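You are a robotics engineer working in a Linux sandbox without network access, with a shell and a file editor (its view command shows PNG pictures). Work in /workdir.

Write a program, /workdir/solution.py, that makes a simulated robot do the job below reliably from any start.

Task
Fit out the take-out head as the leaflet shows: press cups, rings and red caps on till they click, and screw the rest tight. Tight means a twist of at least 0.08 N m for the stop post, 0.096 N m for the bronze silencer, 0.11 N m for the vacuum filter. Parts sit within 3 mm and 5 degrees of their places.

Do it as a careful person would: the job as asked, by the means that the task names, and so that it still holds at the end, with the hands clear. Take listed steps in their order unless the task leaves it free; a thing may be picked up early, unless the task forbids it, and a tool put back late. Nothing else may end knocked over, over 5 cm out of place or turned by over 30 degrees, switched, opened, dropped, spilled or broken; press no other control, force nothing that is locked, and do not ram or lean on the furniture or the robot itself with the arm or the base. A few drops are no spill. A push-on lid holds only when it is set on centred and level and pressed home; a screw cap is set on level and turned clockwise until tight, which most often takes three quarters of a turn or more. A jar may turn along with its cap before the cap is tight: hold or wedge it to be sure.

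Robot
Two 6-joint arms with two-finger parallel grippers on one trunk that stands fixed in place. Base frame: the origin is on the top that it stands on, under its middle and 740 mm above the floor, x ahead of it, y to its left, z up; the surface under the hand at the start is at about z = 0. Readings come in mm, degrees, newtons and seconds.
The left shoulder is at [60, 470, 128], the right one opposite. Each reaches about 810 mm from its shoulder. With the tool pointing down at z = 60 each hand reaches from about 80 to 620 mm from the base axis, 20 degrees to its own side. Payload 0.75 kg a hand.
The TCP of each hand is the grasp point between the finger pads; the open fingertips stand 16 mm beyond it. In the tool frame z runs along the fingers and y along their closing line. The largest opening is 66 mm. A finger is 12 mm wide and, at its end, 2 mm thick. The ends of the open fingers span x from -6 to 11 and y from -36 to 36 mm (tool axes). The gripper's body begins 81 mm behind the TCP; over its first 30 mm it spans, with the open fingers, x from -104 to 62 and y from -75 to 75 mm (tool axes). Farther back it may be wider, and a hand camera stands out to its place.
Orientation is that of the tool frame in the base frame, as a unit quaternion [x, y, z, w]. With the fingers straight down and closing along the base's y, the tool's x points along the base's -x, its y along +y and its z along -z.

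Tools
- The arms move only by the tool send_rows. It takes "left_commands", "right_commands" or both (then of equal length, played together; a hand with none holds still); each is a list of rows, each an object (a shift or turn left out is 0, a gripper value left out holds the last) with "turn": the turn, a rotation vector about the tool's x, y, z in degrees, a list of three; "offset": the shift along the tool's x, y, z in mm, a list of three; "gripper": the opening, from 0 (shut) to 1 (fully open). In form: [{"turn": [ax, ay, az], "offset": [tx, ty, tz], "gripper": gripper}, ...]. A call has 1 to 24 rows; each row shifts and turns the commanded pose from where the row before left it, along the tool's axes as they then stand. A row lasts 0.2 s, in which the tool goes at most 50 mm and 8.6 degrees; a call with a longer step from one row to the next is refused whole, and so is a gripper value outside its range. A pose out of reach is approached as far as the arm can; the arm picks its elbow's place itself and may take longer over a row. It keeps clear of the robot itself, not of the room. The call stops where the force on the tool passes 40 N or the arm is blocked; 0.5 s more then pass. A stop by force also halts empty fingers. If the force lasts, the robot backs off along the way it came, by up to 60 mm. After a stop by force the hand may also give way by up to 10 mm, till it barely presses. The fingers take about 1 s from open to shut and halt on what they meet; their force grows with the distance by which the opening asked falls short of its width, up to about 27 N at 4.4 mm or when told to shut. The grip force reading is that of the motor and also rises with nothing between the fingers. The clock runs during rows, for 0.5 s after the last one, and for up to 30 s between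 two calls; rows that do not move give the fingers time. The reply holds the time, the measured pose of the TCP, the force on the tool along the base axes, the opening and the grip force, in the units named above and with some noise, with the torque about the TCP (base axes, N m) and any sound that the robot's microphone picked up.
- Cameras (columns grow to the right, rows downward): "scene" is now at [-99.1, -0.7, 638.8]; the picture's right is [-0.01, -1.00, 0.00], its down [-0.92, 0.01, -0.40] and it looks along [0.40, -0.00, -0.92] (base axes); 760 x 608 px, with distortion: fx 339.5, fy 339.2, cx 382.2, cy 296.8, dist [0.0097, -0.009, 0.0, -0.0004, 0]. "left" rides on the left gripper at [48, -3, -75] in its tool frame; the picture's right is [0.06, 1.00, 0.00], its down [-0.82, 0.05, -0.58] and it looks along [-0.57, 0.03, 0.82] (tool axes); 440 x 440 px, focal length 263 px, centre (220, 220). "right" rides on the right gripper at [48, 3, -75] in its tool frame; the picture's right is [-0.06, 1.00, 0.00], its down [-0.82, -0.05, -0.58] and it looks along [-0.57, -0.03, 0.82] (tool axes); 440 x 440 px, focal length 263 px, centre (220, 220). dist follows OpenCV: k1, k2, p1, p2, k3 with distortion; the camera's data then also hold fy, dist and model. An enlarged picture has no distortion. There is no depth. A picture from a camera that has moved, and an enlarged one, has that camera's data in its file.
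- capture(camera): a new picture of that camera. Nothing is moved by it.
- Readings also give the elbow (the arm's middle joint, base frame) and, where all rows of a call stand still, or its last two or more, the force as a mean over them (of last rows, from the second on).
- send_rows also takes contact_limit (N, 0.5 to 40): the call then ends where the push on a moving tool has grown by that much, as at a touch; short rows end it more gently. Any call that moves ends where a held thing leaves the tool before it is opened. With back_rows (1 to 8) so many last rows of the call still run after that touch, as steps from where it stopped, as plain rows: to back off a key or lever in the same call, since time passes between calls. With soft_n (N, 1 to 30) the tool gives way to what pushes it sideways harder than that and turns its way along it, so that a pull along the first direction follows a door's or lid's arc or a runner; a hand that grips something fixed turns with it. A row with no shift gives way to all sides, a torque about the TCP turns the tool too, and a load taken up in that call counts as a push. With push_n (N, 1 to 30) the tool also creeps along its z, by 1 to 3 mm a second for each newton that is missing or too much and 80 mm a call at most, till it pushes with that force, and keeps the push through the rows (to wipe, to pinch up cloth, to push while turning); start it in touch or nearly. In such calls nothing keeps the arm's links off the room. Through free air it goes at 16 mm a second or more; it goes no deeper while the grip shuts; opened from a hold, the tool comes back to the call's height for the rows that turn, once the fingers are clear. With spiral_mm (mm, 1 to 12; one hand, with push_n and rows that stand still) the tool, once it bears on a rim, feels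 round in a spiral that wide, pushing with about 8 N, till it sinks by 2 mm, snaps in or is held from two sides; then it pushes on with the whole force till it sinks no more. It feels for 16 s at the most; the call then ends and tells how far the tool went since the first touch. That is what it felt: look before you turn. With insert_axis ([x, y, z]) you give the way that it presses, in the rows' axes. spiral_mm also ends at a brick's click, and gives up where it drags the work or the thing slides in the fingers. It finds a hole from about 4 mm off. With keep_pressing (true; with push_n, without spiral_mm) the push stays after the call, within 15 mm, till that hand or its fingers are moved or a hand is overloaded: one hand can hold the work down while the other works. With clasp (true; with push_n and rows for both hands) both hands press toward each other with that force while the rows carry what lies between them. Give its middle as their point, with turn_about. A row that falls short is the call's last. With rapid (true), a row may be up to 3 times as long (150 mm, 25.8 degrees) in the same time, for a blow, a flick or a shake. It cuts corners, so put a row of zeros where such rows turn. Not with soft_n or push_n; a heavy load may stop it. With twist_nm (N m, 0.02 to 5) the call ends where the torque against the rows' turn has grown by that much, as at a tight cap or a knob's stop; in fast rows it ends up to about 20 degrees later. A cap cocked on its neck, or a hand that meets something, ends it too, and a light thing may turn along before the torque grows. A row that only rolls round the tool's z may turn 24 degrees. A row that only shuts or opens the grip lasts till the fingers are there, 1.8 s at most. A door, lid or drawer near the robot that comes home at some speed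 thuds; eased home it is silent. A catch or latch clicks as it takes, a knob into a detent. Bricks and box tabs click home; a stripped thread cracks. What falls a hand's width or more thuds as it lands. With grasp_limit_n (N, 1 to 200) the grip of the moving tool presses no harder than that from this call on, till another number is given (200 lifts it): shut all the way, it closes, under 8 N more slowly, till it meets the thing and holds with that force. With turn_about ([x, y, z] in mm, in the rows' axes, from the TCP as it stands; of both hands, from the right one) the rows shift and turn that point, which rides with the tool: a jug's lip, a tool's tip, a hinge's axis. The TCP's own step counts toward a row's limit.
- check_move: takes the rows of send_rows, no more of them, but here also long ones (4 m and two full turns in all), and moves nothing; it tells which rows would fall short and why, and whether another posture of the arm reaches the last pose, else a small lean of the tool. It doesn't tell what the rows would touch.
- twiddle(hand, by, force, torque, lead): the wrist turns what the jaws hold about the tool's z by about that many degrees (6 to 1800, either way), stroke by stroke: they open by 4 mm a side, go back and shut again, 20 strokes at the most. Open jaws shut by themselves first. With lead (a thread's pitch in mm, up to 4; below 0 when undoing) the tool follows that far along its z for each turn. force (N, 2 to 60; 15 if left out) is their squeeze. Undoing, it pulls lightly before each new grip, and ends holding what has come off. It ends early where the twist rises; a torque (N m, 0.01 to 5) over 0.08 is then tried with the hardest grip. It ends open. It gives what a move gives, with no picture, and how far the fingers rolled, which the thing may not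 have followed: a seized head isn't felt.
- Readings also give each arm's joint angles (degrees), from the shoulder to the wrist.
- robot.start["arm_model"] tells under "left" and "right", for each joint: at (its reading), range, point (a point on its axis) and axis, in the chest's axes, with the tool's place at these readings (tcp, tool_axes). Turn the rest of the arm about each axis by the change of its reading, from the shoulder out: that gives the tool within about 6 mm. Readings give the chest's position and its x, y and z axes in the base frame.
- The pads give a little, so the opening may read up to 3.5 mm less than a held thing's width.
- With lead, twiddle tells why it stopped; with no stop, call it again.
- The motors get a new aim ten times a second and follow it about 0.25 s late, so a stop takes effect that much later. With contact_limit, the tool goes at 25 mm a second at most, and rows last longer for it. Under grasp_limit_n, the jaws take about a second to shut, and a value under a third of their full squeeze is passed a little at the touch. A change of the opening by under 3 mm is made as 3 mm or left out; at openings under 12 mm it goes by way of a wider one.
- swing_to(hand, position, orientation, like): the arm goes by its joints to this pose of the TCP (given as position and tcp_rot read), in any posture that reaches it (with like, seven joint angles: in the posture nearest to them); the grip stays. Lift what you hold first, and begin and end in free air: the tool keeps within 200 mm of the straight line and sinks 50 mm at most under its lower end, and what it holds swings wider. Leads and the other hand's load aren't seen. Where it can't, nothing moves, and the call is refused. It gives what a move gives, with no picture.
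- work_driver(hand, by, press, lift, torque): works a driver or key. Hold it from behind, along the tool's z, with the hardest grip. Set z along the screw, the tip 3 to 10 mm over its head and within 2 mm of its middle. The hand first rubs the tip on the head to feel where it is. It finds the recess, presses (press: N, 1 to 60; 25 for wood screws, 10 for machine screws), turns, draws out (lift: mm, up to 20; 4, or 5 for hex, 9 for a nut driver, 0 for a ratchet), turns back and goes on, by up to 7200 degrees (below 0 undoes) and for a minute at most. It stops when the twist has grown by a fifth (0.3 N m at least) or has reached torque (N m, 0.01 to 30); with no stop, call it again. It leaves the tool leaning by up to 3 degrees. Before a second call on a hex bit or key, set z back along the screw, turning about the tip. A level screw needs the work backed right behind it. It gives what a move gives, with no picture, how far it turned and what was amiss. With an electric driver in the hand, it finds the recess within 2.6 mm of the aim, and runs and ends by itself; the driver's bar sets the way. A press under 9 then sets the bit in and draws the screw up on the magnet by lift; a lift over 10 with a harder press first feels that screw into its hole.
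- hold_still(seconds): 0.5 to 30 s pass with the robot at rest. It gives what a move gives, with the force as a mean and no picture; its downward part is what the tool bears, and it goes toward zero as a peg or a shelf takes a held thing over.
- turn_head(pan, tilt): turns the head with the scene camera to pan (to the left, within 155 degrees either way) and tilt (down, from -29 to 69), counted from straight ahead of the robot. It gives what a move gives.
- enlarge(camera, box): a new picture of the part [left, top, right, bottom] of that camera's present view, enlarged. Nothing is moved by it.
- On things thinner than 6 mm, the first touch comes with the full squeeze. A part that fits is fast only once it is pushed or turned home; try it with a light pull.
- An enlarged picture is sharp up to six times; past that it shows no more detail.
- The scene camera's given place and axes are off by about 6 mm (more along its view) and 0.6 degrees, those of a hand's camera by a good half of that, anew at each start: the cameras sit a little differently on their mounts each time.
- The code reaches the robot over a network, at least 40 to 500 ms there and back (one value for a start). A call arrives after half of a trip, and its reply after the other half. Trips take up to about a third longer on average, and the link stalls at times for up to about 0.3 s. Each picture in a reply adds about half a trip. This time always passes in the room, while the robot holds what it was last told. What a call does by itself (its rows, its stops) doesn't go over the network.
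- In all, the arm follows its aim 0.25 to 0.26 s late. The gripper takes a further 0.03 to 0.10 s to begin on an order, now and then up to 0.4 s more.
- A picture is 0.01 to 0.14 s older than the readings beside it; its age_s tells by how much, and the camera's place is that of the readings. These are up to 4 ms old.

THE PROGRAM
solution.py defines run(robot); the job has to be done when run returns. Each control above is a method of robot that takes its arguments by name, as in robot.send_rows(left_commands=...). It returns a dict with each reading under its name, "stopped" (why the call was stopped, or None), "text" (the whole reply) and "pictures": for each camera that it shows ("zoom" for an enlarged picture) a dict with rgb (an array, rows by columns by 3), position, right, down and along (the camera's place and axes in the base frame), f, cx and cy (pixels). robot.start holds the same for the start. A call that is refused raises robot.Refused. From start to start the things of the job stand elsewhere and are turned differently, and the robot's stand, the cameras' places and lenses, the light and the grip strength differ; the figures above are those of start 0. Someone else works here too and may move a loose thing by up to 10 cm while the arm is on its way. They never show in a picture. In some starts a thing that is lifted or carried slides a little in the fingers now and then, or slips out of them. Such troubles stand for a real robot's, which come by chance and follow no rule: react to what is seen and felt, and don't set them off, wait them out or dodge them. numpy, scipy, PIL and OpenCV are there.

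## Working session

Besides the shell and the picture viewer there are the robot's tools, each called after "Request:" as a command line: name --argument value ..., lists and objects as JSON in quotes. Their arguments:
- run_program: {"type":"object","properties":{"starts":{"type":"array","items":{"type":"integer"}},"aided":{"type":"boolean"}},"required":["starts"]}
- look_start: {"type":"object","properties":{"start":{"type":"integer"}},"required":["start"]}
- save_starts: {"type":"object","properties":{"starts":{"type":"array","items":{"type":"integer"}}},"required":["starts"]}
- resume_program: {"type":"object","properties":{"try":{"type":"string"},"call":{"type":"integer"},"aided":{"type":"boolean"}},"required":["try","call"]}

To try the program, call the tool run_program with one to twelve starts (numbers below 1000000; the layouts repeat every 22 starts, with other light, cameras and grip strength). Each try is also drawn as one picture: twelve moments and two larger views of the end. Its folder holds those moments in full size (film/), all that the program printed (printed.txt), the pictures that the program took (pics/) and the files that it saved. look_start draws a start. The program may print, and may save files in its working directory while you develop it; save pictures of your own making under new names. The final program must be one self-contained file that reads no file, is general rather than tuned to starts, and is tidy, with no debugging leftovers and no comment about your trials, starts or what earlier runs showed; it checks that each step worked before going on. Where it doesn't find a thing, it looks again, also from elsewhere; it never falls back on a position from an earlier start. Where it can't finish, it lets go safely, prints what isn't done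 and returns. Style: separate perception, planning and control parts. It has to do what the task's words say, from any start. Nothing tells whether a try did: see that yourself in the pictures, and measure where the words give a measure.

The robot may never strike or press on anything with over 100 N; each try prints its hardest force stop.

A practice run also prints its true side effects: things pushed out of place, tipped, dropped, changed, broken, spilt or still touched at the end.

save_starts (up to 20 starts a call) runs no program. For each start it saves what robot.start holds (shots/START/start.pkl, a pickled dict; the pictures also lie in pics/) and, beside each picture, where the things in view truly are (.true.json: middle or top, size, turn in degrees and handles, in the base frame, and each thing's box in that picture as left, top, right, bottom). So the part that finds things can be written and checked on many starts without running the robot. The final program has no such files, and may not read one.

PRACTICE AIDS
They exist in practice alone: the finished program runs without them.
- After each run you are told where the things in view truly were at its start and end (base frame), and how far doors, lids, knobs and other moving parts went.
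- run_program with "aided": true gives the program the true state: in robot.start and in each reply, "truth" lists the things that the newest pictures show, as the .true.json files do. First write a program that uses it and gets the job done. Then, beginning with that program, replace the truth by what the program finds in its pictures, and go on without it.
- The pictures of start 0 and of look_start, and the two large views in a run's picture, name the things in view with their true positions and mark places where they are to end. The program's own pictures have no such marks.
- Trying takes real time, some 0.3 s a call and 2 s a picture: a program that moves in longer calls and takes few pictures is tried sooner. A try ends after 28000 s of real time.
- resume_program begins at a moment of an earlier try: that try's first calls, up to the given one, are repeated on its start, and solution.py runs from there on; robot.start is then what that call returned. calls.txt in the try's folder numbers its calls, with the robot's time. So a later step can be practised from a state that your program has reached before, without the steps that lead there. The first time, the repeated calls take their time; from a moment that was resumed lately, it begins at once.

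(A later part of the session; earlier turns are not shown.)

```bash
cd /workdir; cat src/c_see.py
```

```text
# ======================================================================================================
# Perception
# ======================================================================================================

def tones_of(colours):
    logs = np.log(np.maximum(colours, 0) + 8)
    return logs[..., 0] - logs[..., 1], logs[..., 2] - logs[..., 1], colours.mean(-1)


def white_balance(rgb):
    """The gains for red, green and blue that give the table's top its usual tone in a camera's pictures."""
    colours = cv2.GaussianBlur(np.asarray(rgb, np.float32), (0, 0), 1.5)
    red, blue, light = tones_of(colours)
    table = (green(red, blue, light) > 0.5) & (light > 50)
    if table.mean() < 0.02:
        return np.ones(3, np.float32)
    cast = np.clip([np.median(red[table]) + 0.22, 0, np.median(blue[table]) + 0.15], -0.1, 0.1)
    return (np.clip(130 / np.percentile(light[table], 75), 0.75, 1.5) * np.exp(-1.07 * cast)).astype(np.float32)


class Picture:
    """An undistorted picture with its lens, and a mask of what can't be trusted in it."""

    def __init__(self, data, gains):
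        self.colours = cv2.GaussianBlur(np.asarray(data['rgb'], np.float32), (0, 0), 0.7) * gains
        self.focal, self.centre = data['f'], np.array([data['cx'], data['cy']])
        self.size = np.array(self.colours.shape[1::-1])
        self.clear = np.ones(self.colours.shape[:2], np.float32)
        self.maps = {}

    def project(self, points):
        return points[..., :2] / np.maximum(points[..., 2:], 1.0) * self.focal + self.centre

    @staticmethod
    def read(image, pixels, outside=0.0, how=cv2.INTER_LINEAR):
        """The image's values at a two-dimensional array of pixels."""
        return cv2.remap(image, (np.clip(pixels, -9, 9999) - 0.5).astype(np.float32), None, how,
                         borderMode=cv2.BORDER_CONSTANT, borderValue=outside)

    def cover(self, points):
        """Masks the convex hull of these points of the camera's frame."""
        corners = cv2.convexHull(np.clip(self.project(points), -9999, 9999).astype(np.int32))
        cv2.fillConvexPoly(self.clear, corners, 0.0)
        cv2.polylines(self.clear, [corners], True, 0.0, 5)

    def map_of(self, colour):
        if colour not in self.maps:
            self.maps[colour] = colour(*tones_of(self.colours)).astype(np.float32)
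        return self.maps[colour] * self.clear

    def shows(self, point, margin):
        pixel = self.project(point)
        return (pixel > margin).all() and (pixel < self.size - margin).all()

    def find_edges(self, pose, edges, reach, masked):
        """Searches along the normals. Gives the shifts in mm, whether found, whether in view, and mm a pixel."""
        points, normals = carry(pose, edges.points), edges.normals @ pose[:3, :3].T
        pixels = self.project(points)
        slope = (self.project(points + 0.01 * normals) - pixels) * 100
        grain = 1 / np.maximum(norm(slope, axis=1), 1e-3)
        reach = np.clip(reach / np.median(grain), 2.0, 30.0)
        steps = np.arange(-np.ceil(reach) - 3, np.ceil(reach) + 3.1, 0.5)
        lines = pixels[:, None] + steps[None, :, None] * unit(slope)[:, None]
        shown = (points[:, 2] > 20) & (pixels > 4).all(1) & (pixels < self.size - 4).all(1)
        colours = self.read(self.colours, np.clip(lines, 2, self.size - 2), how=cv2.INTER_CUBIC)
        change = norm(colours[:, 2:] - colours[:, :-2], axis=2)
        before, strength, after = change[:, 4:-6], change[:, 5:-5], change[:, 6:-4]
        score = np.where((strength >= before) & (strength > after) & (strength > 5), strength / (strength + 25), 0)
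        if edges.inside is not None:
            tones = tones_of(colours)
            inside = edges.inside(*tones)
            outside = edges.outside(*tones) if edges.outside else 1 - inside
            if edges.inside is pale:
                outside = 0.5 + outside / 2
            gate = inside[:, 1:-11] * outside[:, 11:-1]
            score *= gate * (gate > 0.2)
        if masked or edges.inside in (dark, dark_or_brass):
            clear = self.read(self.clear, lines) > 0.9
            score *= clear[:, 3:-9] & clear[:, 9:-3]
            shown &= clear[:, len(steps) // 2 - 3] & clear[:, len(steps) // 2 + 3]
        steps = steps[6:-6]
        best = np.arange(len(points)), (score * np.exp(-(steps / reach) ** 2)).argmax(1)
        bend = np.minimum(before[best] - 2 * strength[best] + after[best], -1e-6)
        shifts = (steps[best[1]] + 0.25 * (before[best] - after[best]) / bend) * grain
        return shifts, shown & (score[best] > 0), shown, grain


@dataclass
class Fit:
    pose: np.ndarray          # the body in the camera's frame
    information: np.ndarray   # what the edges alone tell about a step from that pose
    pull: np.ndarray          # information times the step that they ask for
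    width: float              # the body's scale along its y
    support: float            # the share of its silhouette in view that lies on edges
    length: float             # mm of silhouette that lie on edges
    match: float              # mm of all its outline that lie on edges, counted by how closely


def align(pictures, outline, pose, spread, reaches, masked=True, width=1.0, width_spread=1e-4):
    """Moves a body's outline onto the edges in pictures from one viewpoint.

    The outline is a function of the eye's place; spread is the covariance of a step of the body's pose.
    The last picture is the sharpest and serves wherever it shows the body.
    """
    prior = np.diag(np.r_[np.zeros(6), width_spread ** -2])
    prior[:6, :6] = inv(spread)
    state, fit = np.zeros(7), Fit(pose, np.zeros((6, 6)), np.zeros(6), width, 0.0, 0.0, 0.0)
    for reach in reaches:
        current, scale = pose @ nudge(state[:6]), np.array([1, width + state[6], 1])
        eye = inv(current)[:3, 3]
        spacing = np.clip(3 * norm(eye) / pictures[-1].focal, 1.0, 2.5)
        rows, shifts, noise, on_edge, in_view = [], [], [], 0, 0
        for edges in outline(eye / scale, spacing):
            edges = Edges(edges.points * scale, unit(edges.normals / scale), edges.inside, edges.outside)
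            for picture in reversed(pictures):
                if not len(edges.points):
                    break
                shift, found, shown, grain = picture.find_edges(current, edges, reach, masked)
                points, normals = edges.points[found], edges.normals[found]
                rows.append(np.c_[normals, np.radians(np.cross(points, normals)), points[:, 1] * normals[:, 1]])
                shifts.append(shift[found])
                noise.append((0.1 + 0.35 * grain[found]) * (1 if edges.inside else 1.5))
                if edges.inside:
                    on_edge += (found & (abs(shift) < 0.3 + 0.9 * grain)).sum()
                    in_view += shown.sum()
                edges = edges.where(~shown)
        if not on_edge and not sum(map(len, shifts)):
            return fit
        rows, shifts, noise, step = np.vstack(rows), np.concatenate(shifts), np.concatenate(noise), np.zeros(7)
        for _ in range(4):
            tolerance = np.maximum(1.5 * noise, reach / 4)
            weights = spacing / 4 / noise ** 2 / (1 + ((shifts - rows @ step) / tolerance) ** 2) ** 2
            information, pull = rows.T @ (rows * weights[:, None]), rows.T @ (weights * shifts)
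            step = np.linalg.solve(information + prior, pull - prior @ state)
        refined = current @ nudge(step[:6])
        state = np.r_[step_of(inv(pose) @ refined), state[6] + step[6]]
        fit = Fit(refined, information[:6, :6], (pull - information @ step)[:6], width + state[6],
                  on_edge / max(in_view, 1), on_edge * spacing, 4 * (weights * noise ** 2).sum())
    return fit


def spread_of(*deviations):
    return np.diag(np.square(deviations))


def about(span, step):
    return np.arange(-(span // step), span // step + 1) * step


def scan(picture, pose, marks, shifts, turns=((0, 0, 0),)):
    """Scores a body's marks for each shift and turn of its pose. Gives the scores and these steps."""
    maps = {colour: picture.map_of(colour) for _, colour, _ in marks}
    moved = (shifts @ pose[:3, :3].T).astype(np.float32)[:, None]
    scores, steps = [], []
    for turn in turns:
        turned = pose @ frame(turn=turn)
        scores.append(np.zeros(len(shifts)))
        for points, colour, weight in marks:
            pixels = picture.project(carry(turned, points).astype(np.float32) + moved)
            scores[-1] += weight * picture.read(maps[colour], pixels).mean(1)
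        steps.append(np.c_[shifts, np.tile(turn, (len(shifts), 1))])
    return np.concatenate(scores) / max(sum(max(weight, 0) for _, _, weight in marks), 1), np.vstack(steps)


def best_pose(picture, pose, marks, shifts, turns=((0, 0, 0),)):
    scores, steps = scan(picture, pose, marks, shifts, turns)
    return scores.max(), pose @ nudge(steps[scores.argmax()])


def silhouette_marks(solid, pose, margin):
    """Marks just inside and just outside a body that has this pose in the camera's frame."""
    marks = []
    for edges in solid.outline(inv(pose)[:3, 3], 2.5):
        if edges.inside and len(edges.points):
            marks += [(edges.points - margin * edges.normals, edges.inside, len(edges.points)),
                      (edges.points + margin * edges.normals, edges.inside, -len(edges.points))]
    return marks


def resting_poses(solid):
    """The ways in which a part can rest round the origin: on its foot, on its side or on its head."""
    lying = [frame((0, 0, solid.radius - solid.height / 2), (0, 0, yaw)) @ solid.turned(90) for yaw in range(0, 360, 20)]
    return [np.eye(4)] + lying + ([] if solid.groove else [solid.turned(180)])


def groove_depth(pictures, solid, pose):
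    """How much darker a body with this pose in the camera's frame is at its groove than next to it."""
    eye = inv(pose)[:3, 3]
    angles = np.arctan2(eye[1], eye[0]) + np.radians(about(30, 5))
    arc = np.c_[solid.radius * np.cos(angles), solid.radius * np.sin(angles), 0 * angles + solid.groove]
    points = carry(pose, np.array([arc + (0, 0, shift) for shift in (-2.5, 0, 2.5)]))
    picture = sharpest(pictures, points[1].mean(0), 15)
    below, at, above = picture.read(picture.colours, picture.project(points)).mean(2)
    return max(np.median(1 - (at + 1) / (np.minimum(below, above) + 1)), 0)


def sharpest(pictures, point, margin):
    return [picture for picture in pictures if picture is pictures[0] or picture.shows(point, margin)][-1]


def fit_resting(pictures, camera, kind, pose):
    """Fits a part that rests near this pose. Gives None if it isn't there."""
    solid = kind.solid
    spread = spread_of(1, 5, 5, 10, 3, 0.01) if Part(kind, pose).lying else spread_of(5, 5, 1, 0.3, 0.3, 0.01)
    fit = align(pictures, solid.outline, inv(camera) @ pose, spread, (4, 2.5, 1.5, 1, 0.7))
    if fit.support < 0.55 or fit.length < 1.2 * (solid.radius + solid.height):
        return None
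    other_way = fit.pose @ solid.turned(180)
    flipped = solid.groove and groove_depth(pictures, solid, other_way) > groove_depth(pictures, solid, fit.pose) + 0.1
    return Part(kind, camera @ (other_way if flipped else fit.pose), fit.support)


def part_near(pictures, camera, kind, place):
    """The part of this kind that rests near the place, or None."""
    picture = sharpest(pictures, carry(inv(camera), place), 40)
    margin = max(1.2, norm(camera[:3, 3] - place) / picture.focal * 1.6)
    shifts, guesses = box_points(about(14, 2), about(14, 2), 0), []
    for rest in resting_poses(kind.solid):
        pose = inv(camera) @ frame(place) @ rest
        score, pose = best_pose(picture, pose, silhouette_marks(kind.solid, pose, margin), shifts @ rest[:3, :3])
        guesses.append((score + (0.06 if rest[2, 2] > 0.9 else 0), camera @ pose))
        if guesses[0][0] > 0.92:
            break
    guesses.sort(key=lambda guess: -guess[0])
    parts = [fit_resting(pictures, camera, kind, pose) for score, pose in guesses[:4] if score > 0.4]
    parts = [part for part in parts if part and part.quality > (0.65 if part.upright else 0.82)]
    return max(parts, key=lambda part: part.quality + 0.05 * part.upright, default=None)


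def parts_among(pictures, camera, kind, places):
    """The parts of this kind that rest at any of these places."""
    solid = kind.solid
    rough = [(solid.circle(0.8 * solid.radius, 0.6 * solid.height, 9)[0], kind.mark, 1),
             (solid.circle(1.3 * np.hypot(solid.radius, solid.height / 2) + 5, solid.height / 2, 9)[0], kind.mark, -1)]
    scores, found = scan(pictures[0], inv(camera), rough, places)[0], []
    for _ in range(10):
        if scores.max() < 0.35:
            break
        place = places[scores.argmax()]
        scores[norm(places - place, axis=1) < 1.5 * solid.radius + 8] = 0
        found.append(part_near(pictures, camera, kind, place))
    return list(filter(None, found))


def without_doubles(parts):
    """Of parts that overlap, keeps the one that explains most."""
    kept = []
    for part in sorted(parts, key=lambda part: -part.quality ** 2 * part.kind.solid.radius ** 0.5):
        if all(norm((part.middle - other.middle)[:2]) > 0.9 * (part.kind.solid.radius + other.kind.solid.radius)
               for other in kept):
            kept.append(part)
    return kept
```

```bash
cd /workdir; cat src/d_eyes.py
```

```text
SIDES = ('left', 'right')


def camera_frame(data):
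    return frame_of(np.array([data['right'], data['down'], data['along']]).T, data['position'])


@dataclass
class View:
    """Pictures from one viewpoint; for a hand's camera, with the arm's joint readings."""
    camera: str
    pictures: list
    angles: np.ndarray = None

    def cover(self, points):
        for picture in self.pictures:
            picture.cover(points)


class Calibration:
    """Estimates the joints' offsets, the cameras' mounts and the plate's place from all fits together."""
    OFFSETS = {'left': slice(0, 6), 'right': slice(6, 12)}
    MOUNTS = {'left': slice(12, 18), 'right': slice(18, 24), 'scene': slice(24, 30)}
    PLATE = slice(30, 33)
    JITTER = spread_of(0.15, 0.15, 0.15, 0.05, 0.05, 0.05)

    def __init__(self, start):
        chest = frame_of(np.array(start['chest axes']).T, start['chest position'])
        self.chains = {side: Chain(start['arm_model'][side], chest) for side in SIDES}
        self.given = {name: camera_frame(start['pictures'][name]) for name in self.MOUNTS}
        for side in SIDES:
            self.given[side] = inv(self.chains[side].tool) @ self.given[side]
        self.state, self.prior_state, self.pending = np.zeros(33), np.zeros(33), []
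        self.spread = self.prior_spread = spread_of(
            *[2.5] * 12, *[3, 3, 3, 0.35, 0.35, 0.35] * 2, 6, 6, 10, 0.6, 0.6, 0.6, 30, 30, 15)

    def offsets(self, side):
        return self.state[self.OFFSETS[side]]

    def mount(self, name, state=None):
        return self.given[name] @ nudge((self.state if state is None else state)[self.MOUNTS[name]])

    def camera(self, view, state=None):
        state = self.state if state is None else state
        if view.camera == 'scene':
            return self.mount('scene', state)
        tool = self.chains[view.camera].forward(view.angles + state[self.OFFSETS[view.camera]])
        return tool @ self.mount(view.camera, state)

    def plate(self, state=None):
        x, y, yaw = (self.state if state is None else state)[self.PLATE]
        return frame((x, y, 0), (0, 0, yaw))

    def linearised(self, predict, pose, name):
        """The step from a pose to the predicted one, its Jacobian, and the spread that no state explains."""
        back = inv(pose)
        step = step_of(back @ predict(self.state))
        jacobian = np.array([step_of(back @ predict(self.state + change)) - step for change in np.eye(33) / 100]).T * 100
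        by_camera = jacobian[:, self.MOUNTS[name]]
        return step, jacobian, by_camera @ self.JITTER @ by_camera.T

    def expect(self, predict, name):
        """The predicted pose of a body in a camera's frame, and its spread."""
        pose = predict(self.state)
        _, jacobian, jitter = self.linearised(predict, pose, name)
        return pose, jacobian @ self.spread @ jacobian.T + 25 * jitter

    def add(self, predict, fit, name, doubt=0):
        """Takes in a fit of a body whose pose in a camera's frame is predicted from the state."""
        self.pending.append((predict, fit, name, doubt))
        for _ in range(4):
            information = inv(self.prior_spread)
            pull = information @ (self.prior_state - self.state)
            for predict, fit, name, doubt in self.pending:
                step, jacobian, jitter = self.linearised(predict, fit.pose, name)
                softening = inv(np.eye(6) + fit.information @ (jitter + doubt))
                information += jacobian.T @ softening @ fit.information @ jacobian
                pull += jacobian.T @ softening @ (fit.pull - fit.information @ step)
            change = np.linalg.solve(information, pull)
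            self.state, self.spread = self.state + change, inv(information)
            if abs(change).max() < 0.1:
                break

    def loosen(self, plate_mm, side=None):
        """Closes the fits so far, and allows that the plate has slid and an arm has changed its posture."""
        noise = np.zeros(33)
        noise[self.PLATE] = plate_mm, plate_mm, plate_mm / 2
        if side:
            noise[self.OFFSETS[side]] = 0.04
        self.spread = self.prior_spread = self.spread + spread_of(*noise)
        self.prior_state, self.pending = self.state.copy(), []

    def place_plate(self, pose):
        self.state[self.PLATE] = pose[0, 3], pose[1, 3], np.degrees(np.arctan2(pose[1, 0], pose[0, 0]))
        self.loosen(30)


class Mishap(Exception):
    """A step didn't work out."""


class Eyes:
    """Takes the pictures and keeps track of where everything is."""
    NEAR_HAND = [110, 90, 330, 310]

    def __init__(self, robot):
        self.robot, self.calibration = robot, Calibration(robot.start)
        self.gains = {camera: white_balance(data['rgb']) for camera, data in robot.start['pictures'].items()}
        self.sites, self.parts, self.leaflet = leaflet_sites(), [], None

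    @property
    def plate(self):
        return self.calibration.plate()

    def seat(self, site):
        return carry(self.plate, site.seat[:3, 3])

    def loose(self, kind):
        return [part for part in self.parts if part.kind is kind]

    def shoot(self, camera, box=None):
        reply = self.robot.enlarge(camera=camera, box=box) if box else self.robot.capture(camera=camera)
        return next(iter(reply['pictures'].values()))

    def scene_view(self):
        """The whole table, and both halves of the area within reach enlarged."""
        size, gains = self.robot.start['pictures']['scene']['rgb'].shape[1::-1], self.gains['scene']
        whole = Picture(self.shoot('scene', [0, 0, *size]), gains)
        view, to_camera = View('scene', [whole]), inv(self.calibration.mount('scene'))
        for side in (1, -1):
            corners = whole.project(carry(to_camera, box_points((-70, 470), (-50 * side, 500 * side), 0)))
            box = np.clip([corners.min(0), corners.max(0)], 0, whole.size)
            view.pictures.append(Picture(self.shoot('scene', box.astype(int).ravel().tolist()), gains))
        return view

    def hand_view(self, arm, wide=True, close=True, calibrate=False):
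        """Pictures of an arm's camera with the fingers masked."""
        shots = [self.shoot(arm.side, box) for box, wanted in ((None, wide), (self.NEAR_HAND, close)) if wanted]
        view = View(arm.side, [Picture(shot, self.gains[arm.side]) for shot in shots], arm.angles)
        if calibrate:
            self.sight_fingers(view, arm.opening)
        for hull in finger_hulls(arm.opening):
            view.cover(carry(inv(self.calibration.mount(arm.side)), hull))
        return view

    def sight_fingers(self, view, opening):
        """Corrects the camera's mount by where the fingers show."""
        def predict(state):
            return inv(self.calibration.mount(view.camera, state))

        pose, spread = self.calibration.expect(predict, view.camera)
        fit = align(view.pictures, lambda eye, spacing: finger_outline(opening, eye), pose, spread, (8, 5, 3, 2, 1, 0.6))
        if fit.support > 0.6:
            self.calibration.add(predict, fit, view.camera)

    def sight_pole(self, view):
        """Corrects the scene camera's place by where the foot of the robot's pole shows."""
        def predict(state):
            return inv(self.calibration.mount('scene', state))

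        pose, spread = self.calibration.expect(predict, 'scene')
        _, pose = best_pose(view.pictures[0], pose, silhouette_marks(POLE_FOOT, pose, 3), box_points(about(30, 2), about(30, 2), 0))
        fit = align(view.pictures, POLE_FOOT.outline, pose, spread, (4, 3, 2, 1.5))
        if fit.support > 0.55:
            self.calibration.add(predict, fit, 'scene', doubt=spread_of(1.5, 1, 15, 5, 5, 5))

    def sight_plate(self, view, lost=False):
        """Fits the plate and corrects the calibration by it. Tells whether that worked."""
        def predict(state):
            return inv(self.calibration.camera(view, state)) @ self.calibration.plate(state)

        def outline(eye, spacing):
            return plate_outline(self.sites, eye, spacing)

        pose, spread = self.calibration.expect(predict, view.camera)
        fit = None if lost else align(view.pictures, outline, pose, spread, (5, 3, 2, 1.2, 0.8))
        if lost or fit.support < 0.7:
            shifts = box_points(about(44, 4), about(44, 4), about(16, 8) if lost else 0)
            _, pose = best_pose(view.pictures[0], pose, plate_marks(self.sites, 5), shifts, box_points(0, 0, about(14, 2)))
            spread = spread + spread_of(8, 8, 0.5, 0.2, 0.2, 3)
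            fit = align(view.pictures, outline, pose, spread, (12, 8, 5, 3, 2, 1.2, 0.8))
        if fit.support < 0.55 or fit.length < 70:
            return False
        self.calibration.add(predict, fit, view.camera, spread_of(0.5, 0.5, 2, 0.3, 0.8, 0.1) * (view.camera == 'scene'))
        return True

    def find_plate(self, view):
        picture, camera = view.pictures[0], self.calibration.camera(view)
        _, rough = best_pose(picture, inv(camera), plate_marks(self.sites, 9)[:2],
                             box_points(np.arange(60, 400, 8), about(240, 8), 0), box_points(0, 0, about(90, 4)))
        _, pose = best_pose(picture, rough, plate_marks(self.sites, 5), box_points(about(12, 2), about(12, 2), 0),
                            box_points(0, 0, np.r_[about(5, 1), about(5, 1) + 180]))
        self.calibration.place_plate(camera @ pose)
        if not self.sight_plate(view):
            raise Mishap('the plate is not to be seen')

    def find_leaflet(self, view):
        camera = self.calibration.camera(view)
        score, pose = best_pose(view.pictures[0], inv(camera), leaflet_marks(),
                                box_points(np.arange(200, 520, 6), about(400, 10), 0), box_points(0, 0, about(40, 2)))
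        if score > 0.6:
            self.leaflet = camera @ pose

    def find_parts(self, view, places):
        """The loose parts that rest at any of these places, on the table or on the plate."""
        camera, plate = self.calibration.camera(view), self.plate
        to_camera = inv(camera)
        fixtures = [carry(plate, solid.hull() + place) for solid, place in plate_solids(self.sites)] + [POLE_FOOT.hull()]
        for points in fixtures:
            if carry(to_camera, points)[:, 2].min() > 10:
                view.cover(carry(to_camera, points))
        free = norm(places[:, :2], axis=1) > POLE_FOOT.radius + 5
        for chain in self.calibration.chains.values():
            free &= norm(places[:, :2] - chain.shoulder[:2], axis=1) > 95
        if self.leaflet is not None:
            x, y, _ = carry(inv(self.leaflet), places).T
            free &= (x < -3) | (abs(y) > LEAFLET_HALF + x)
        on_plate = (abs(carry(inv(plate), places)[:, :2]) < PLATE_HALF).all(1)
        places = (places + np.outer(on_plate, (0, 0, PLATE_TOP)))[free]
        kinds = {site.kind for site in self.sites if not site.filled}
        found = [part for kind in KINDS if kind in kinds for part in parts_among(view.pictures, camera, kind, places)]
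        return without_doubles(found)

    def survey(self):
        """Finds everything anew with the scene camera."""
        view = self.scene_view()
        if self.leaflet is None:
            self.sight_pole(view)
        self.find_plate(view)
        self.find_leaflet(view)
        found = self.find_parts(view, box_points(np.arange(-70, 600, 6), about(570, 6), 0))
        found.sort(key=lambda part: -part.quality - 0.1 * part.upright)
        self.parts = []
        for kind in KINDS:
            wanted = sum(site.kind is kind and not site.filled for site in self.sites)
            self.parts += [part for part in found if part.kind is kind][:wanted]

    def sight_parts(self, view, middle, span):
        """Finds the parts round this point anew, and gives them."""
        seen = self.find_parts(view, middle * (1, 1, 0) + box_points(about(span, 4), about(span, 4), 0))
        self.parts = seen + [old for old in self.parts
                             if all(norm(old.middle - new.middle) > 1.5 * new.kind.solid.radius for new in seen)]
        return seen

    def sight_around(self, view, part):
        """Finds this part and its neighbours anew, and gives it as it is now."""
        self.parts.remove(part)
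        same = [new for new in self.sight_parts(view, part.middle, 80)
                if new.kind is part.kind and norm(new.middle - part.middle) < 20]
        if not same:
            raise Mishap(f'the {part.kind.name} is not where it was')
        return min(same, key=lambda new: norm(new.middle - part.middle))

    def sight_again(self, view, part):
        """Refines where a part rests."""
        seen = fit_resting(view.pictures, self.calibration.camera(view), part.kind, part.pose)
        if seen is None:
            raise Mishap(f'the {part.kind.name} is not between the fingers')
        part.pose = seen.pose

    def sight_held(self, view, arm):
        """Measures how the part sits in the fingers, where it may have slid, and masks it. Tells whether it shows."""
        kind, mount = arm.held.kind, self.calibration.mount(arm.side)
        known = inv(mount) @ arm.held.pose

        def refined(pose):
            return align(view.pictures[-1:], kind.solid.outline, pose, spread_of(2, 0.5, 1.5, 1, 4, 0.01), (3, 2, 1, 0.6, 0.6),
                         masked=False, width=kind.squash, width_spread=0.1 if kind.squash < 1 else 1e-4)

        def merit(fit):
            return fit.match * (1 - 0.015 * norm(step_of(inv(known) @ fit.pose) * (1, 1, 1, 0.4, 0.4, 0)))

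        for slides in (box_points(0, 0, (0, 4)), box_points(about(5, 5), 0, np.arange(-4, 17, 4))):
            fit = max((refined(inv(mount) @ frame(slide) @ arm.held.pose @ kind.solid.turned(turn))
                       for slide in slides for turn in about(slides[:, 2].max() + 4, 8)), key=merit)
            fit = refined(fit.pose)
            if fit.support > 0.5:
                arm.held.pose = mount @ fit.pose
                view.cover(carry(fit.pose, kind.solid.hull()))
                return True
        return False

    def sight_fitted(self, view, site):
        """How far a part stands above its seat."""
        self.sight_plate(view)
        seat = inv(self.calibration.camera(view)) @ self.plate @ site.seat
        fit = max((align(view.pictures, site.kind.solid.outline, seat @ frame((0, 0, gap)), spread_of(0.4, 0.4, 3, 1.5, 1.5, 0.01),
                         (4, 3, 2, 1.2, 0.8)) for gap in (0, 5, 10)), key=lambda fit: fit.match)
        if fit.support < 0.5:
            site.filled = False
            raise Mishap(f'the {site.kind.name} is not on its pin')
        return step_of(inv(seat) @ fit.pose)[2]
```

```bash
cd /workdir; cat src/e_plan.py
```

```text
# ======================================================================================================
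# Planning
# ======================================================================================================

TIP = 15.5             # how far the fingertips stand beyond the TCP
TRAVEL_HEIGHT = 135    # of the TCP; what it holds then clears everything on the plate
REACH = 540            # from the shoulder, as far as the arm works well with its fingers down
ROLL_LIMIT = 160
LEANS = (-55, 40)      # as far as the hand can lean at the table, with the camera's side down and with the motor's
SLIGHT = 22            # a part that is slanted this much in the fingers can still be put on its pin
SQUARE = 2.5           # and one that is slanted no more than this counts as straight
CORRIDOR = 250         # at this distance from its shoulder a hand can swing round freely
PARKED = np.array([230, 0, 230, 0, 0, 0.0])


# A stance gives the tool's pose round its shoulder: radius, azimuth, height, roll, sway and lean.

def tools_at(chain, stances):
    radius, azimuth, height, roll, sway, lean = np.atleast_2d(stances).T
    tools = np.tile(np.eye(4), (len(radius), 1, 1))
    tools[:, :3, :3] = Rotation.from_euler('ZXY', np.c_[azimuth + roll, sway, lean + 180], degrees=True).as_matrix()
    tools[:, :2, 3] = chain.shoulder[:2] + radius[:, None] * np.c_[np.cos(np.radians(azimuth)), np.sin(np.radians(azimuth))]
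    tools[:, 2, 3] = height
    return tools


def stance_over(chain, point, roll=0.0, lean=0.0):
    x, y = point[:2] - chain.shoulder[:2]
    return np.array([np.hypot(x, y), np.degrees(np.arctan2(y, x)), point[2], roll, 0, lean])


def stance_of(chain, tool):
    stance = stance_over(chain, tool[:3, 3])
    yaw, stance[4], stance[5] = Rotation.from_matrix(tool[:3, :3] * (-1, 1, -1)).as_euler('ZXY', degrees=True)
    stance[3] = wrapped(yaw - stance[1])
    return stance


def levelled(stance, most=SLIGHT):
    return np.r_[stance[:5], np.clip(stance[5], -most, most)]


def distance_from(chain, point):
    return norm(point[:2] - chain.shoulder[:2])


def holding(chain, place, in_hand, roll, lean):
    """The tool's frame that brings a point of the tool frame to this place."""
    tool = tools_at(chain, stance_over(chain, place, roll, lean))[0]
    tool[:3, 3] -= tool[:3, :3] @ in_hand
    return tool


def hand_shape(opening, held=None):
    """Points on the hand, and on what it holds, in the tool frame."""
    fingers = [(2.5 + across * (5.5 + 0.3 * up), side * (opening / 2 + out), 16 - up)
               for up in (0, 6, 13, 21, 30, 45, 70) for across in (-1, 0, 1) for side in (1, -1)
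               for out in (0.1 * up, 2 + min(0.47 * up, 22))]
    rail = box_points((-33, 0, 33), about(77, 11), (-78, -105))
    camera = box_points((45, 62), (-12, 12), (-72, -100))
    motor = box_points(np.linspace(-122, -50, 6), about(32, 16), (-100, -145))
    wrist = [Solid.circle(45, height, 20)[0] for height in (-150, -200, -240)]
    return np.vstack([fingers, rail, camera, motor, *wrist] + ([carry(held.pose, held.kind.solid.hull())] if held else []))


class Room:
    """What the hands have to keep clear of."""

    def __init__(self, eyes, without=None):
        self.to_plate = inv(eyes.plate)
        self.to_leaflet = None if eyes.leaflet is None else inv(eyes.leaflet)
        posts = [(0, 0, *block) for block in POLE_BLOCKS]
        for chain in eyes.calibration.chains.values():
            posts += [(*chain.shoulder[:2], 110, 20), (*chain.shoulder[:2], 76, 175)]
        for solid, place in plate_solids([site for site in eyes.sites if site is not without]):
            posts.append((*carry(eyes.plate, place)[:2], solid.radius, place[2] + solid.height))
        for part in eyes.parts:
            if part is not without:
                hull = carry(part.pose, part.kind.solid.hull())
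                posts.append((*part.middle[:2], norm((hull - part.middle)[:, :2], axis=1).max(), hull[:, 2].max()))
        self.posts = np.array(posts)

    def distance(self, points):
        """From each point to the nearest obstacle on the table; the plate's top counts as 6 mm of room."""
        along = POLE_ENDS[1] - POLE_ENDS[0]
        on_pole = POLE_ENDS[0] + np.outer(np.clip((points - POLE_ENDS[0]) @ along / (along @ along), 0, 1), along)
        local = carry(self.to_plate, points)
        distances = [norm(points - on_pole, axis=1) - POLE_RADIUS - 8,
                     np.maximum((abs(local[:, :2]) - PLATE_HALF).max(1), 3 * (local[:, 2] - PLATE_TOP) + 6)]
        if self.to_leaflet is not None:
            x, y, z = carry(self.to_leaflet, points).T
            up = unit(LEAFLET_TOP)
            distances.append(np.max([z * up[0] - x * up[2], abs(y) - LEAFLET_HALF, z - LEAFLET_TOP[2], x - LEAFLET_DEPTH], 0) - 6)
        distances, low = np.min(distances, 0), points[:, 2] < 200
        x, y, radius, top = self.posts.T
        beside = np.hypot(points[low, :1] - x, points[low, 1:2] - y) - radius
        distances[low] = np.minimum(distances[low], np.maximum(beside, points[low, 2:] - top).min(1))
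        return distances

    def clearance(self, tools, shape):
        placed = [carry(tool, shape) for tool in tools]
        return np.array([min(self.distance(points).min(), 3 * points[:, 2].min() + 6) for points in placed])

    def clearance_above(self, tool, shape):
        """The least clearance on the way straight down to this frame."""
        heights = np.linspace(0, max(TRAVEL_HEIGHT - tool[2, 3], 0), 4)
        return self.clearance([raised(tool, height) for height in heights], shape).min()


def stances_through(corners):
    """Steps from stance to stance that are short enough for a row each."""
    steps = []
    for start, end in zip(corners, corners[1:]):
        radius, azimuth, height, roll, sway, lean = end - start
        way = norm([radius, np.radians(azimuth) * max(start[0], end[0]), height])
        count = int(np.ceil(max(way / 30, norm([azimuth + roll, sway, lean]) / 7)))
        steps += [start + (end - start) * (index + 1) / count for index in range(count)]
    return np.array(steps or corners[-1:])


def plan_route(room, chain, shape, start, goal):
    """The stances of a clear way at travelling height: direct, or drawn in toward the shoulder."""
    options = [[]]
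    for radius in (min(start[0], goal[0]), 340, CORRIDOR):
        for rolls in ((start[3], goal[3]), (start[3],) * 2, (goal[3],) * 2, (0, 0)):
            first, second = levelled(start), levelled(goal)
            first[0], second[0], (first[3], second[3]) = radius, radius, rolls
            options.append([first, second])
    best, least = None, np.inf
    for corners in options:
        stances = stances_through([start, levelled(start), *corners, levelled(goal), goal])
        if len(stances) < least:
            cost = len(stances) + (np.maximum(18 - room.clearance(tools_at(chain, stances), shape), 0) ** 2).sum() / 10
            if cost < least:
                best, least = stances, cost
    return best


@dataclass
class Approach:
    """A way for a hand to come straight down on something."""
    chain: Chain
    tool: np.ndarray
    roll: float
    clearance: float
    cost: float
    lean: float = 0.0
    place: np.ndarray = None


def approach(room, chain, shape, tool, roll, effort=0.0, **details):
    """Rates a way down. A hand that leans far does so best to its side."""
    clearance = room.clearance_above(tool, shape)
    handy = 90 if tool[2, 2] > -np.cos(np.radians(SLIGHT + 2)) else 0
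    return Approach(chain, tool, roll, clearance, effort + abs(abs(roll) - handy) / 40 - min(clearance, 12), **details)


def cheapest_first(approaches):
    return sorted(approaches, key=lambda way: way.cost)


def wide_opening(kind):
    return 2 * kind.solid.radius + 14


def pivot_of(held):
    """By how much a held part is turned about the closing line of the fingers."""
    return np.degrees(np.arctan2(held.pose[0, 2], -held.pose[2, 2]))


def held_by(tool, part):
    """The part in the frame of a tool that has closed on it."""
    held = Part(part.kind, inv(tool) @ part.pose)
    return Part(part.kind, frame(held.pose[:3, 3] * (1, 0, 1), (0, 180 - pivot_of(held), 0)))


def roll_across(chain, part, near):
    """The roll nearest to the given one at which the fingers close across a lying part."""
    along = np.degrees(np.arctan2(part.pose[1, 2], part.pose[0, 2])) - stance_over(chain, part.middle)[1]
    return near + wrapped(2 * (along - near)) / 2


def grasp_of(chain, part, roll, lean):
    kind = part.kind
    if part.upright and abs(lean) <= SLIGHT:
        return holding(chain, part.pose[:3, 3] + (0, 0, kind.hold), (0 if kind.twist else 1, 0, TIP), roll, lean)
    in_hand = (3.5, 0, TIP - np.clip(kind.solid.radius - 5, 3, 10))
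    return holding(chain, part.middle, in_hand, roll_across(chain, part, roll) if part.lying else roll, lean)


def resting_tilt(pivot):
    """The tilt nearest to upright with which a held part can be put down, if need be falling the last few degrees."""
    return next(tilt for tilt in (0, 90, -90, 180) if LEANS[0] - 10 <= wrapped(pivot + tilt) <= LEANS[1] + 10)


def lean_for(pivot, tilt):
    """The lean that gives a held part this tilt, and the degrees that are missing."""
    wanted = wrapped(pivot + tilt)
    lean = np.clip(wanted, *LEANS)
    return lean, abs(wanted - lean)


def effort_of(held):
    """What it takes to get a part that is held like this onto its pin."""
    pivot = pivot_of(held)
    if abs(pivot) <= SLIGHT:
        return abs(pivot) / 3
    tilt = resting_tilt(pivot)
    return 16 + 8 * abs(tilt) / 90 + lean_for(pivot, tilt)[1] / 4


def plan_grasps(room, chain, part, leans=(0, -10, 10, -20, 20, -30, 30, -40, 40, -50)):
    rolls = [roll_across(chain, part, near) for near in (-90, 90)] if part.lying else about(ROLL_LIMIT - 10, 15)
    shape, ways = hand_shape(wide_opening(part.kind)), []
    for lean in leans:
        for roll in rolls:
            tool = grasp_of(chain, part, roll, lean)
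            if abs(roll) < ROLL_LIMIT:
                ways.append(approach(room, chain, shape, tool, roll, effort_of(held_by(tool, part)) + abs(lean) / 25, lean=lean))
    return cheapest_first(ways)


def plan_picks(room, chains, part, seat):
    """Grasps by either arm; one that reaches the seat as well saves passing the part over."""
    ways = []
    for chain in chains:
        distance = distance_from(chain, part.middle)
        for way in plan_grasps(room, chain, part) if distance < REACH + 130 else ():
            way.cost += distance / 200 + max(distance - REACH, 0) / 2 + 10 * (distance_from(chain, seat) > REACH)
            ways.append(way)
    return cheapest_first(ways)


def resting_at(chain, kind, place, roll, tilt):
    """The part that rests on this place with this tilt toward the way that the roll gives."""
    height = kind.solid.radius if abs(tilt) == 90 else kind.solid.height / 2
    foot = place + (0, 0, height - kind.solid.height / 2)
    return Part(kind, frame(foot, (0, 0, stance_over(chain, place)[1] + roll)) @ kind.solid.turned(tilt))


def depositing(chain, held, place, roll, tilt):
    """The tool's frame that brings the held part to rest on this place."""
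    lean, missing = lean_for(pivot_of(held), tilt)
    middle = resting_at(chain, held.kind, place, roll, tilt).middle
    return holding(chain, middle + (0, 0, held.kind.solid.radius * np.sin(np.radians(missing))), held.middle, roll, lean)


def free_places(room, plate, chains, kind, roomy):
    """A dozen places, each with a cost, that are free and within good reach of these arms."""
    places = box_points(np.arange(60, 450, 12), about(430, 12), 0)
    if not roomy:
        places = np.vstack([places, carry(plate, box_points(about(40, 4), about(124, 4), PLATE_TOP))])
    space = np.minimum(room.distance(places + (0, 0, 8)) - kind.solid.radius + 6 * (places[:, 2] > 0),
                       room.distance(places * (1, 1, 0) + (0, 0, 170)) - 70)
    reaches = np.array([norm(places[:, :2] - chain.shoulder[:2], axis=1) for chain in chains])
    strain = np.maximum(reaches - (420 if roomy else REACH - 30), 250 - reaches).max(0)
    costs = np.maximum(strain, 0) / 3 + 8 * (places[:, 2] > 0) - (np.minimum(space, 100) / 3 if roomy else np.minimum(space, 20))
    found = []
    for _ in range(12):
        index = costs.argmin()
        found.append((places[index], costs[index]))
        costs[norm(places - places[index], axis=1) < 25] = np.inf
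    return found


def plan_deposits(room, plate, chain, held, taker):
    """Ways to put a held part down, as upright as can be, where the taker's arm gets a good grasp of it."""
    kind, pivot = held.kind, pivot_of(held)
    tilt, shape, ways = resting_tilt(pivot), hand_shape(wide_opening(kind)), []
    for place, cost in free_places(room, plate, (chain, taker), kind, abs(pivot) > SLIGHT):
        here = [approach(room, chain, shape, depositing(chain, held, place, roll, tilt), roll, cost / 2, place=place)
                for roll in ((-90, 90) if tilt else about(ROLL_LIMIT - 10, 15))]
        for way in cheapest_first(here)[:3]:
            part = resting_at(chain, kind, place, way.roll, tilt)
            way.cost += plan_grasps(room, taker, part, (-50, 40) if tilt else (0,))[0].cost
            ways.append(way)
    return cheapest_first(ways)


def is_centred(held):
    """Whether the part's axis is the one that the hand rolls about."""
    return abs(pivot_of(held)) <= SQUARE and abs(held.pose[0, 3]) < 1.6


def seating(chain, held, seat, roll):
    """The tool's frame that stands the held part upright in this seat."""
    return holding(chain, seat, held.pose[:3, 3], roll, pivot_of(held) if abs(pivot_of(held)) > SQUARE else 0)


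def plan_seatings(room, chain, kind, tool_for):
    shape = hand_shape(wide_opening(kind))
    return cheapest_first(approach(room, chain, shape, tool_for(roll), roll) for roll in about(ROLL_LIMIT - 10, 15))


def plan_stroke(room, chain, kind, seat):
    """The rolls between which the hand can turn freely on a screwed part, the higher first."""
    rolls = about(ROLL_LIMIT - 10, 10)
    tools = [grasp_of(chain, Part(kind, frame(seat)), roll, 0) for roll in rolls]
    shape = hand_shape(wide_opening(kind))
    clearances = np.minimum([room.clearance_above(tool, shape[shape[:, 2] < -60]) - 12 for tool in tools],
                            room.clearance(tools, shape))
    spans = [(high, low) for high in range(len(rolls)) for low in range(high - 5)]
    high, low = max(spans, key=lambda span: 4 * min(clearances[span[1]:span[0] + 1].min(), 5) + span[0] - span[1])
    return rolls[high], rolls[low]


def plan_looks(room, chain, plate):
    """Stances that show the plate from different sides, to calibrate the arm by."""
    near_half = carry(plate, (0, 50 * np.sign(carry(inv(plate), chain.shoulder)[1]), 0))
    radius, azimuth = stance_over(chain, near_half)[:2]
    looks = []
    for back, height, wanted, lean in ((10, 215, 0, 0), (0, 150, 70, 0), (0, 150, -70, 0), (150, 150, 0, -25)):
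        options = [np.array([min(radius, 480) - back, azimuth, height, roll, 0, lean]) for roll in about(90, 15)]
        clearances = room.clearance(tools_at(chain, options), hand_shape(66))
        looks.append(options[np.argmax(np.minimum(clearances, 35) - abs(about(90, 15) - wanted) / 15)])
    return looks


def plan_sweep(room, chain):
    """Stances from which a hand's camera shows the table within the arm's reach, piece by piece."""
    inward = -np.sign(chain.shoulder[1])
    stances = [np.array([radius, inward * azimuth, 210, 0, 0, 0.0])
               for radius, azimuths in ((420, range(10, 111, 25)), (230, range(110, -11, -40))) for azimuth in azimuths]
    return [stance for stance in stances if room.clearance(tools_at(chain, stance), hand_shape(66))[0] > 25]
```

```bash
cd /workdir; cat src/f_arm.py; cat dev/dbg.py
```

```text
# ======================================================================================================
# Control
# ======================================================================================================

class Arm:
    """Moves one arm. Its joints are soft and stick, so their aims lead the wanted angles by a modelled lag."""
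    FULL_OPENING = 66
    EASING = (1.15, 1, 0.7, 0.45, 0.25, 0.12, 0.04, 0)
    RUN_UP = np.array([0.4, -0.6, 0, 0.8, 0.5, 1.0])                    # so that each joint arrives from one side
    SOFTNESS = np.degrees([0, 1 / 125, 0.7 / 190, 0, 0, 0])             # of the joints that push, for each N m
    SLACK = np.array([0, 0.7, 0.35, 0, 0, 0])                           # by this the push goes before the arm rises

    def __init__(self, robot, side, calibration):
        self.robot, self.side, self.calibration, self.chain = robot, side, calibration, calibration.chains[side]
        self.held, self.shut, self.clicked = None, False, False
        self.note(robot.start)
        self.aim, self.headings = self.angles.copy(), np.ones(6)
        self.drift, self.resting_lag = np.zeros(6), np.zeros(6)

    def note(self, reply):
        tool = frame_of(Rotation.from_quat(reply[self.side + '_tcp_rot']).as_matrix(), reply[self.side + '_position'])
        self.angles = self.chain.inverse(tool, np.array(reply[self.side + '_joint angles'])[Chain.JOINTS])
        self.opening, self.twist = reply[self.side + '_grip_width'], reply[self.side + '_ft_torque'][2]
        self.text, self.stopped = reply['text'], reply['stopped']
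        self.clicked |= any(line.startswith('heard') and ('snap' in line or 'click' in line) for line in self.text.split('\n'))

    @property
    def tool(self):
        return self.chain.forward(self.angles + self.calibration.offsets(self.side))

    @property
    def stance(self):
        return stance_of(self.chain, self.tool)

    @property
    def shape(self):
        return hand_shape(self.opening, self.held)

    @property
    def holds(self):
        return self.held is not None and self.opening > 0.8 * self.held.kind.solid.radius

    def height_over(self, goal):
        return self.tool[2, 3] - goal[2, 3]

    def path_through(self, tools):
        """The joint readings at which the tool truly has these frames."""
        offsets, path = self.calibration.offsets(self.side), [self.angles]
        for tool in tools:
            path.append(self.chain.inverse(tool, path[-1] + offsets) - offsets)
        return path[1:]

    def lag(self, angles, headings):
        """By how much the joints come to rest off their aims after moving these ways."""
        radius = distance_from(self.chain, self.chain.forward(angles)[:3, 3])
        return self.drift + np.where(
            headings > 0, [-0.1, -0.41 + 0.0012 * radius, -0.1, -0.24, -0.3, -0.2],
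            [0.06, min(2.3, 0.12 + 0.0048 * radius), 0.87 + 0.0017 * max(0, radius - 400), 0.22, 0.28, 0.07])

    def rows_to(self, aims, longest=45, sharpest=8):
        rows, start = [], self.chain.forward(self.aim)
        for end in map(self.chain.forward, aims):
            whole = step_of(inv(start) @ end)
            count = max(1, int(np.ceil(max(norm(whole[:3]) / longest, norm(whole[3:]) / sharpest))))
            poses = [between(start, end, index / count) for index in range(count + 1)]
            steps = [step_of(inv(before) @ after) for before, after in zip(poses, poses[1:])]
            rows += [{'offset': step[:3].tolist(), 'turn': step[3:].tolist()} for step in steps]
            start = end
        return rows

    def send(self, rows, aim, may_stop=False, **options):
        """Plays rows that lead to this aim."""
        for first in range(0, len(rows), 24):
            self.note(self.robot.send_rows(**{self.side + '_commands': rows[first:first + 24]}, **options))
            if self.stopped or 'out of reach' in self.text:
                self.aim, self.drift = self.angles.copy(), np.zeros(6)
                shortfall = norm(self.chain.forward(aim)[:3, 3] - self.chain.forward(self.angles)[:3, 3])
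                if not may_stop and (self.stopped or shortfall > 20):
                    raise Mishap(f'the {self.side} arm was stopped: {self.stopped or "out of reach"}')
                return
        self.aim = aim

    def can_descend(self, tool, margin):
        """Whether the arm can come straight down to this frame, and stray by the margin on the way."""
        stance = stance_of(self.chain, tool)
        high = np.r_[stance[:2], max(stance[2], TRAVEL_HEIGHT), stance[3:]]
        inward = [np.r_[CORRIDOR, azimuth, 200, 0, 0, 0] for azimuth in (self.stance[1], stance[1])]
        strays = [frame((margin * x, margin * y, z)) @ tool for z in (35, 0) for x, y in ((1, 0), (0, 1), (-1, 0), (0, -1))]
        tools = [*tools_at(self.chain, [*inward, levelled(high, 0), high]), *strays]
        path, offsets = np.array(self.path_through(tools)), self.calibration.offsets(self.side)
        if (any(norm((self.chain.forward(angles + offsets) - goal)[:3, 3]) > 1 for angles, goal in zip(path, tools))
                or (path < self.chain.limits[:, 0] + 1).any() or (path > self.chain.limits[:, 1] - 1).any()
                or abs(path[:, 3]).max() > 100 or path[:, 4].min() < 8):
            return False
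        rows = self.rows_to(path, longest=900, sharpest=60)
        return 'fall short' not in self.robot.check_move(**{self.side + '_commands': rows[:24]})['text']

    def follow(self, path):
        aims, before = [], self.angles
        for angles in path:
            headings = np.where(abs(angles - before) > 0.02, np.sign(angles - before), self.headings)
            if not aims and (headings != self.headings)[1:3].any():
                aims.append(self.aim + 0.85 * (self.lag(before, self.headings) - self.lag(before, headings)))
            aims.append(angles - self.lag(angles, headings))
            self.headings, before = headings, angles
        self.send(self.rows_to(aims), aims[-1])

    def glide(self, stances):
        self.follow(self.path_through(tools_at(self.chain, stances)))

    def shift_to(self, goal, step):
        start = self.tool
        count = max(1, int(np.ceil(norm(goal[:3, 3] - start[:3, 3]) / step)))
        self.follow(self.path_through([between(start, goal, (index + 1) / count) for index in range(count)]))

    def rise_to(self, height):
        """Goes straight up, slowly at first."""
        start = self.tool
        way = height - start[2, 3]
        if way > 3:
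            heights = [share for share in (3, 6, 10, 15, 22, 32, 45, 65, 90) if share < way - 2] + [way]
            self.follow(self.path_through([raised(start, share) for share in heights]))

    def settle(self, goal, tolerance, rise=20, tries=6):
        """Comes down on the goal again and again, learning the aims' drift, till it arrives closely enough."""
        end, high = self.path_through([goal, raised(goal, rise)])
        drifts = []
        for _ in range(tries):
            if self.height_over(goal) < rise - 5:
                self.shift_to(raised(goal, 0.6 * rise), 4)
            self.follow([end + (high - end + self.RUN_UP) * share for share in self.EASING])
            drifts.append(self.drift + self.angles - self.aim - self.lag(end, self.headings))
            self.drift = np.mean(drifts[-2:], 0)
            miss = self.tool[:3, 3] - goal[:3, 3]
            if norm(miss[:2]) < tolerance and abs(miss[2]) < 1 + tolerance:
                break
        self.resting_lag = self.angles - self.aim
        if norm(miss) > 3 + tolerance:
            raise Mishap(f'the {self.side} arm does not get to its goal')

    def bear(self, goal, sink=0.0, force=0.0):
        """After settling, goes on down over the goal by a step from where the tool is, and pushes with a force."""
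        angles, = self.path_through([raised(goal, self.height_over(goal) - sink)])
        torques = -np.degrees(self.chain.solve(angles)[1][2]) / 1000 * force
        aim = angles - self.resting_lag + self.SOFTNESS * torques
        self.send(self.rows_to([aim], 10), aim, may_stop=True)

    def ease(self):
        """Takes the push off and leaves the tool where it is."""
        aim = self.angles - self.resting_lag - self.SLACK
        self.send(self.rows_to([aim], 10), aim, may_stop=True)

    def roll(self, angle, **options):
        """Turns clockwise as seen from above, by the last joint alone."""
        count = int(np.ceil(abs(angle) / 20))
        sense = -np.sign(self.chain.solve(self.angles)[1][5, 5])
        self.headings[5] = sense * np.sign(angle)
        self.send([{'turn': [0, 0, float(angle / count)]}] * count, self.aim + np.eye(6)[5] * sense * angle,
                  may_stop=True, **options)

    def grip(self, opening):
        self.shut = opening == 0
        self.send([{'gripper': float(min(opening / self.FULL_OPENING, 1))}], self.aim, may_stop=True)


import pickle, time, functools, traceback
np.set_printoptions(precision=2, suppress=True, linewidth=250)
LOG = []; TRACE = []; STATE = {}
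def tr(*a): TRACE.append(' '.join(str(x) for x in a))
class Recorder:
    def __init__(s, robot): s._r = robot; s.start = robot.start; s.Refused = robot.Refused; LOG.append(('start', {}, robot.start))
    def __getattr__(s, name):
        def call(**kw):
            r = getattr(s._r, name)(**kw); LOG.append((name, kw, dict(r, pictures={c: dict(p, rgb=None) for c, p in (r.get('pictures') or {}).items()})))
            if name == 'send_rows':
                t = [l for l in r['text'].split('\n') if not l.startswith(('left_', 'right_', 'left joints', 'right joints', 'chest', 'head ', 't:', 'stops so', 'truth'))]
                if t: tr('      >> #%d' % (len(LOG) - 1), [x[:150] for x in t])
            if 'truth' in r: STATE['truth'] = r['truth']
            return r
        return call
def wrap(cls, name, before=None, after=None):
    f = getattr(cls, name) if cls else globals()[name]
    @functools.wraps(f)
    def g(*a, **k):
        if before: tr('#%d' % len(LOG), name, before(*a, **k))
        r = f(*a, **k)
        if after: tr('   #%d' % (len(LOG) - 1), name, after(r, *a, **k))
        return r
    setattr(cls, name, g) if cls else globals().__setitem__(name, g)
FITS = []
_align = align
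def align(pictures, outline, pose, *a, **k):
    f = _align(pictures, outline, pose, *a, **k); FITS.append((len(LOG) - 1, pictures, outline, pose, f)); del FITS[:-STATE.get('keep', 3)]; return f
def lastfit():
    _, _, _, p, f = FITS[-1]; return 'sup %.2f len %.0f m %.0f w %.2f step %s' % (f.support, f.length, f.match, f.width, step_of(inv(p) @ f.pose))
def pp(p): return '%s%s q%.2f %s' % (p.kind.name.split()[1], '' if p.upright else '(LY %.1f)' % p.pose[2, 2], p.quality, p.middle.round(1))
wrap(Job, 'fit', before=lambda j, s: '=========== %s %s t=%.0f' % (s.kind.name, (s.x, s.y), [e[2]['t'] for e in LOG if 't' in e[2]][-1]))
wrap(Job, 'pick', before=lambda j, p, s: pp(p), after=lambda a, j, p, s: '%s w %.1f held %s pivot %.0f' % (a.side, a.opening, a.held.pose[:3, 3], pivot_of(a.held)))
wrap(Job, 'set_down', before=lambda j, a, t: '%s for %s' % (a.side, t.side), after=lambda r, *a: pp(r))
wrap(Job, 'reachable', after=lambda r, j, o: '%s roll %.0f lean %.0f place %s clr %.1f cost %.1f rank %d' % (r[0].side, r[1].roll, r[1].lean, r[1].place, r[1].clearance, r[1].cost, [x is r[1] for x in o].index(True)))
for _n in ('press_again', 'screw_again', 'search'): wrap(Job, _n, before=lambda *a: '')
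wrap(None, 'plan_stroke', after=lambda r, *a: r)
wrap(None, 'plan_route', after=lambda r, room, ch, sh, s, g: 'n %d clr %.0f to %s' % (len(r), room.clearance(tools_at(ch, r), sh).min(), g.round()))
wrap(Eyes, 'survey', after=lambda r, e: 'plate %s leaflet %s\n      %s' % (e.calibration.state[30:], None if e.leaflet is None else step_of(e.leaflet)[[0, 1, 5]], '\n      '.join(map(pp, e.parts))))
wrap(Eyes, 'sight_plate', after=lambda r, e, v, *a, **k: '%s %s %s plate %s %s' % (v.camera, r, lastfit(), e.calibration.state[30:], e.calibration.offsets(v.camera) if v.camera != 'scene' else ''))
wrap(Eyes, 'sight_fingers', after=lambda r, e, v, *a: lastfit())
wrap(Eyes, 'sight_around', after=lambda r, e, v, p: '%s moved %s n=%d' % (pp(r), r.middle - p.middle, len(e.parts)))
wrap(Eyes, 'sight_again', after=lambda r, e, v, p: pp(p) + ' ' + lastfit())
wrap(Eyes, 'sight_held', after=lambda r, e, v, a: '%s foot %s pivot %.1f %s' % (r, a.held.pose[:3, 3], pivot_of(a.held), lastfit()))
wrap(Eyes, 'sight_fitted', after=lambda r, e, v, s: 'gap %.2f %s' % (r, lastfit()))
wrap(Arm, 'settle', after=lambda r, a, g, *b, **k: 'miss %s drift %s' % (a.tool[:3, 3] - g[:3, 3], a.drift))
wrap(Arm, 'bear', after=lambda r, a, g, **k: '%s %s F %s w %.1f' % ({n: round(float(v), 1) for n, v in k.items()}, a.tool[:3, 3] - g[:3, 3], LOG[-1][2][a.side + '_force'], a.opening))
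wrap(Arm, 'roll', after=lambda r, a, g, **k: '%.0f roll %.0f tz %.2f z %.1f w %.1f' % (g, a.stance[3], a.twist, a.tool[2, 3], a.opening))
_print = print
def print(*a): tr('PRINT', *a); _print(*a)
_run = run
def run(robot):
    t = time.process_time()
    try: _run(Recorder(robot))
    except Exception:
        tr(traceback.format_exc()); raise
    finally:
        _print('cpu %.0f s' % (time.process_time() - t))
        if not STATE.get('replay'):
            open('trace.txt', 'w').write('\n'.join(TRACE) + '\n'); pickle.dump(LOG, open('log.pkl', 'wb'))
wrap(Eyes, 'sight_pole', after=lambda r, e, v: lastfit())
```

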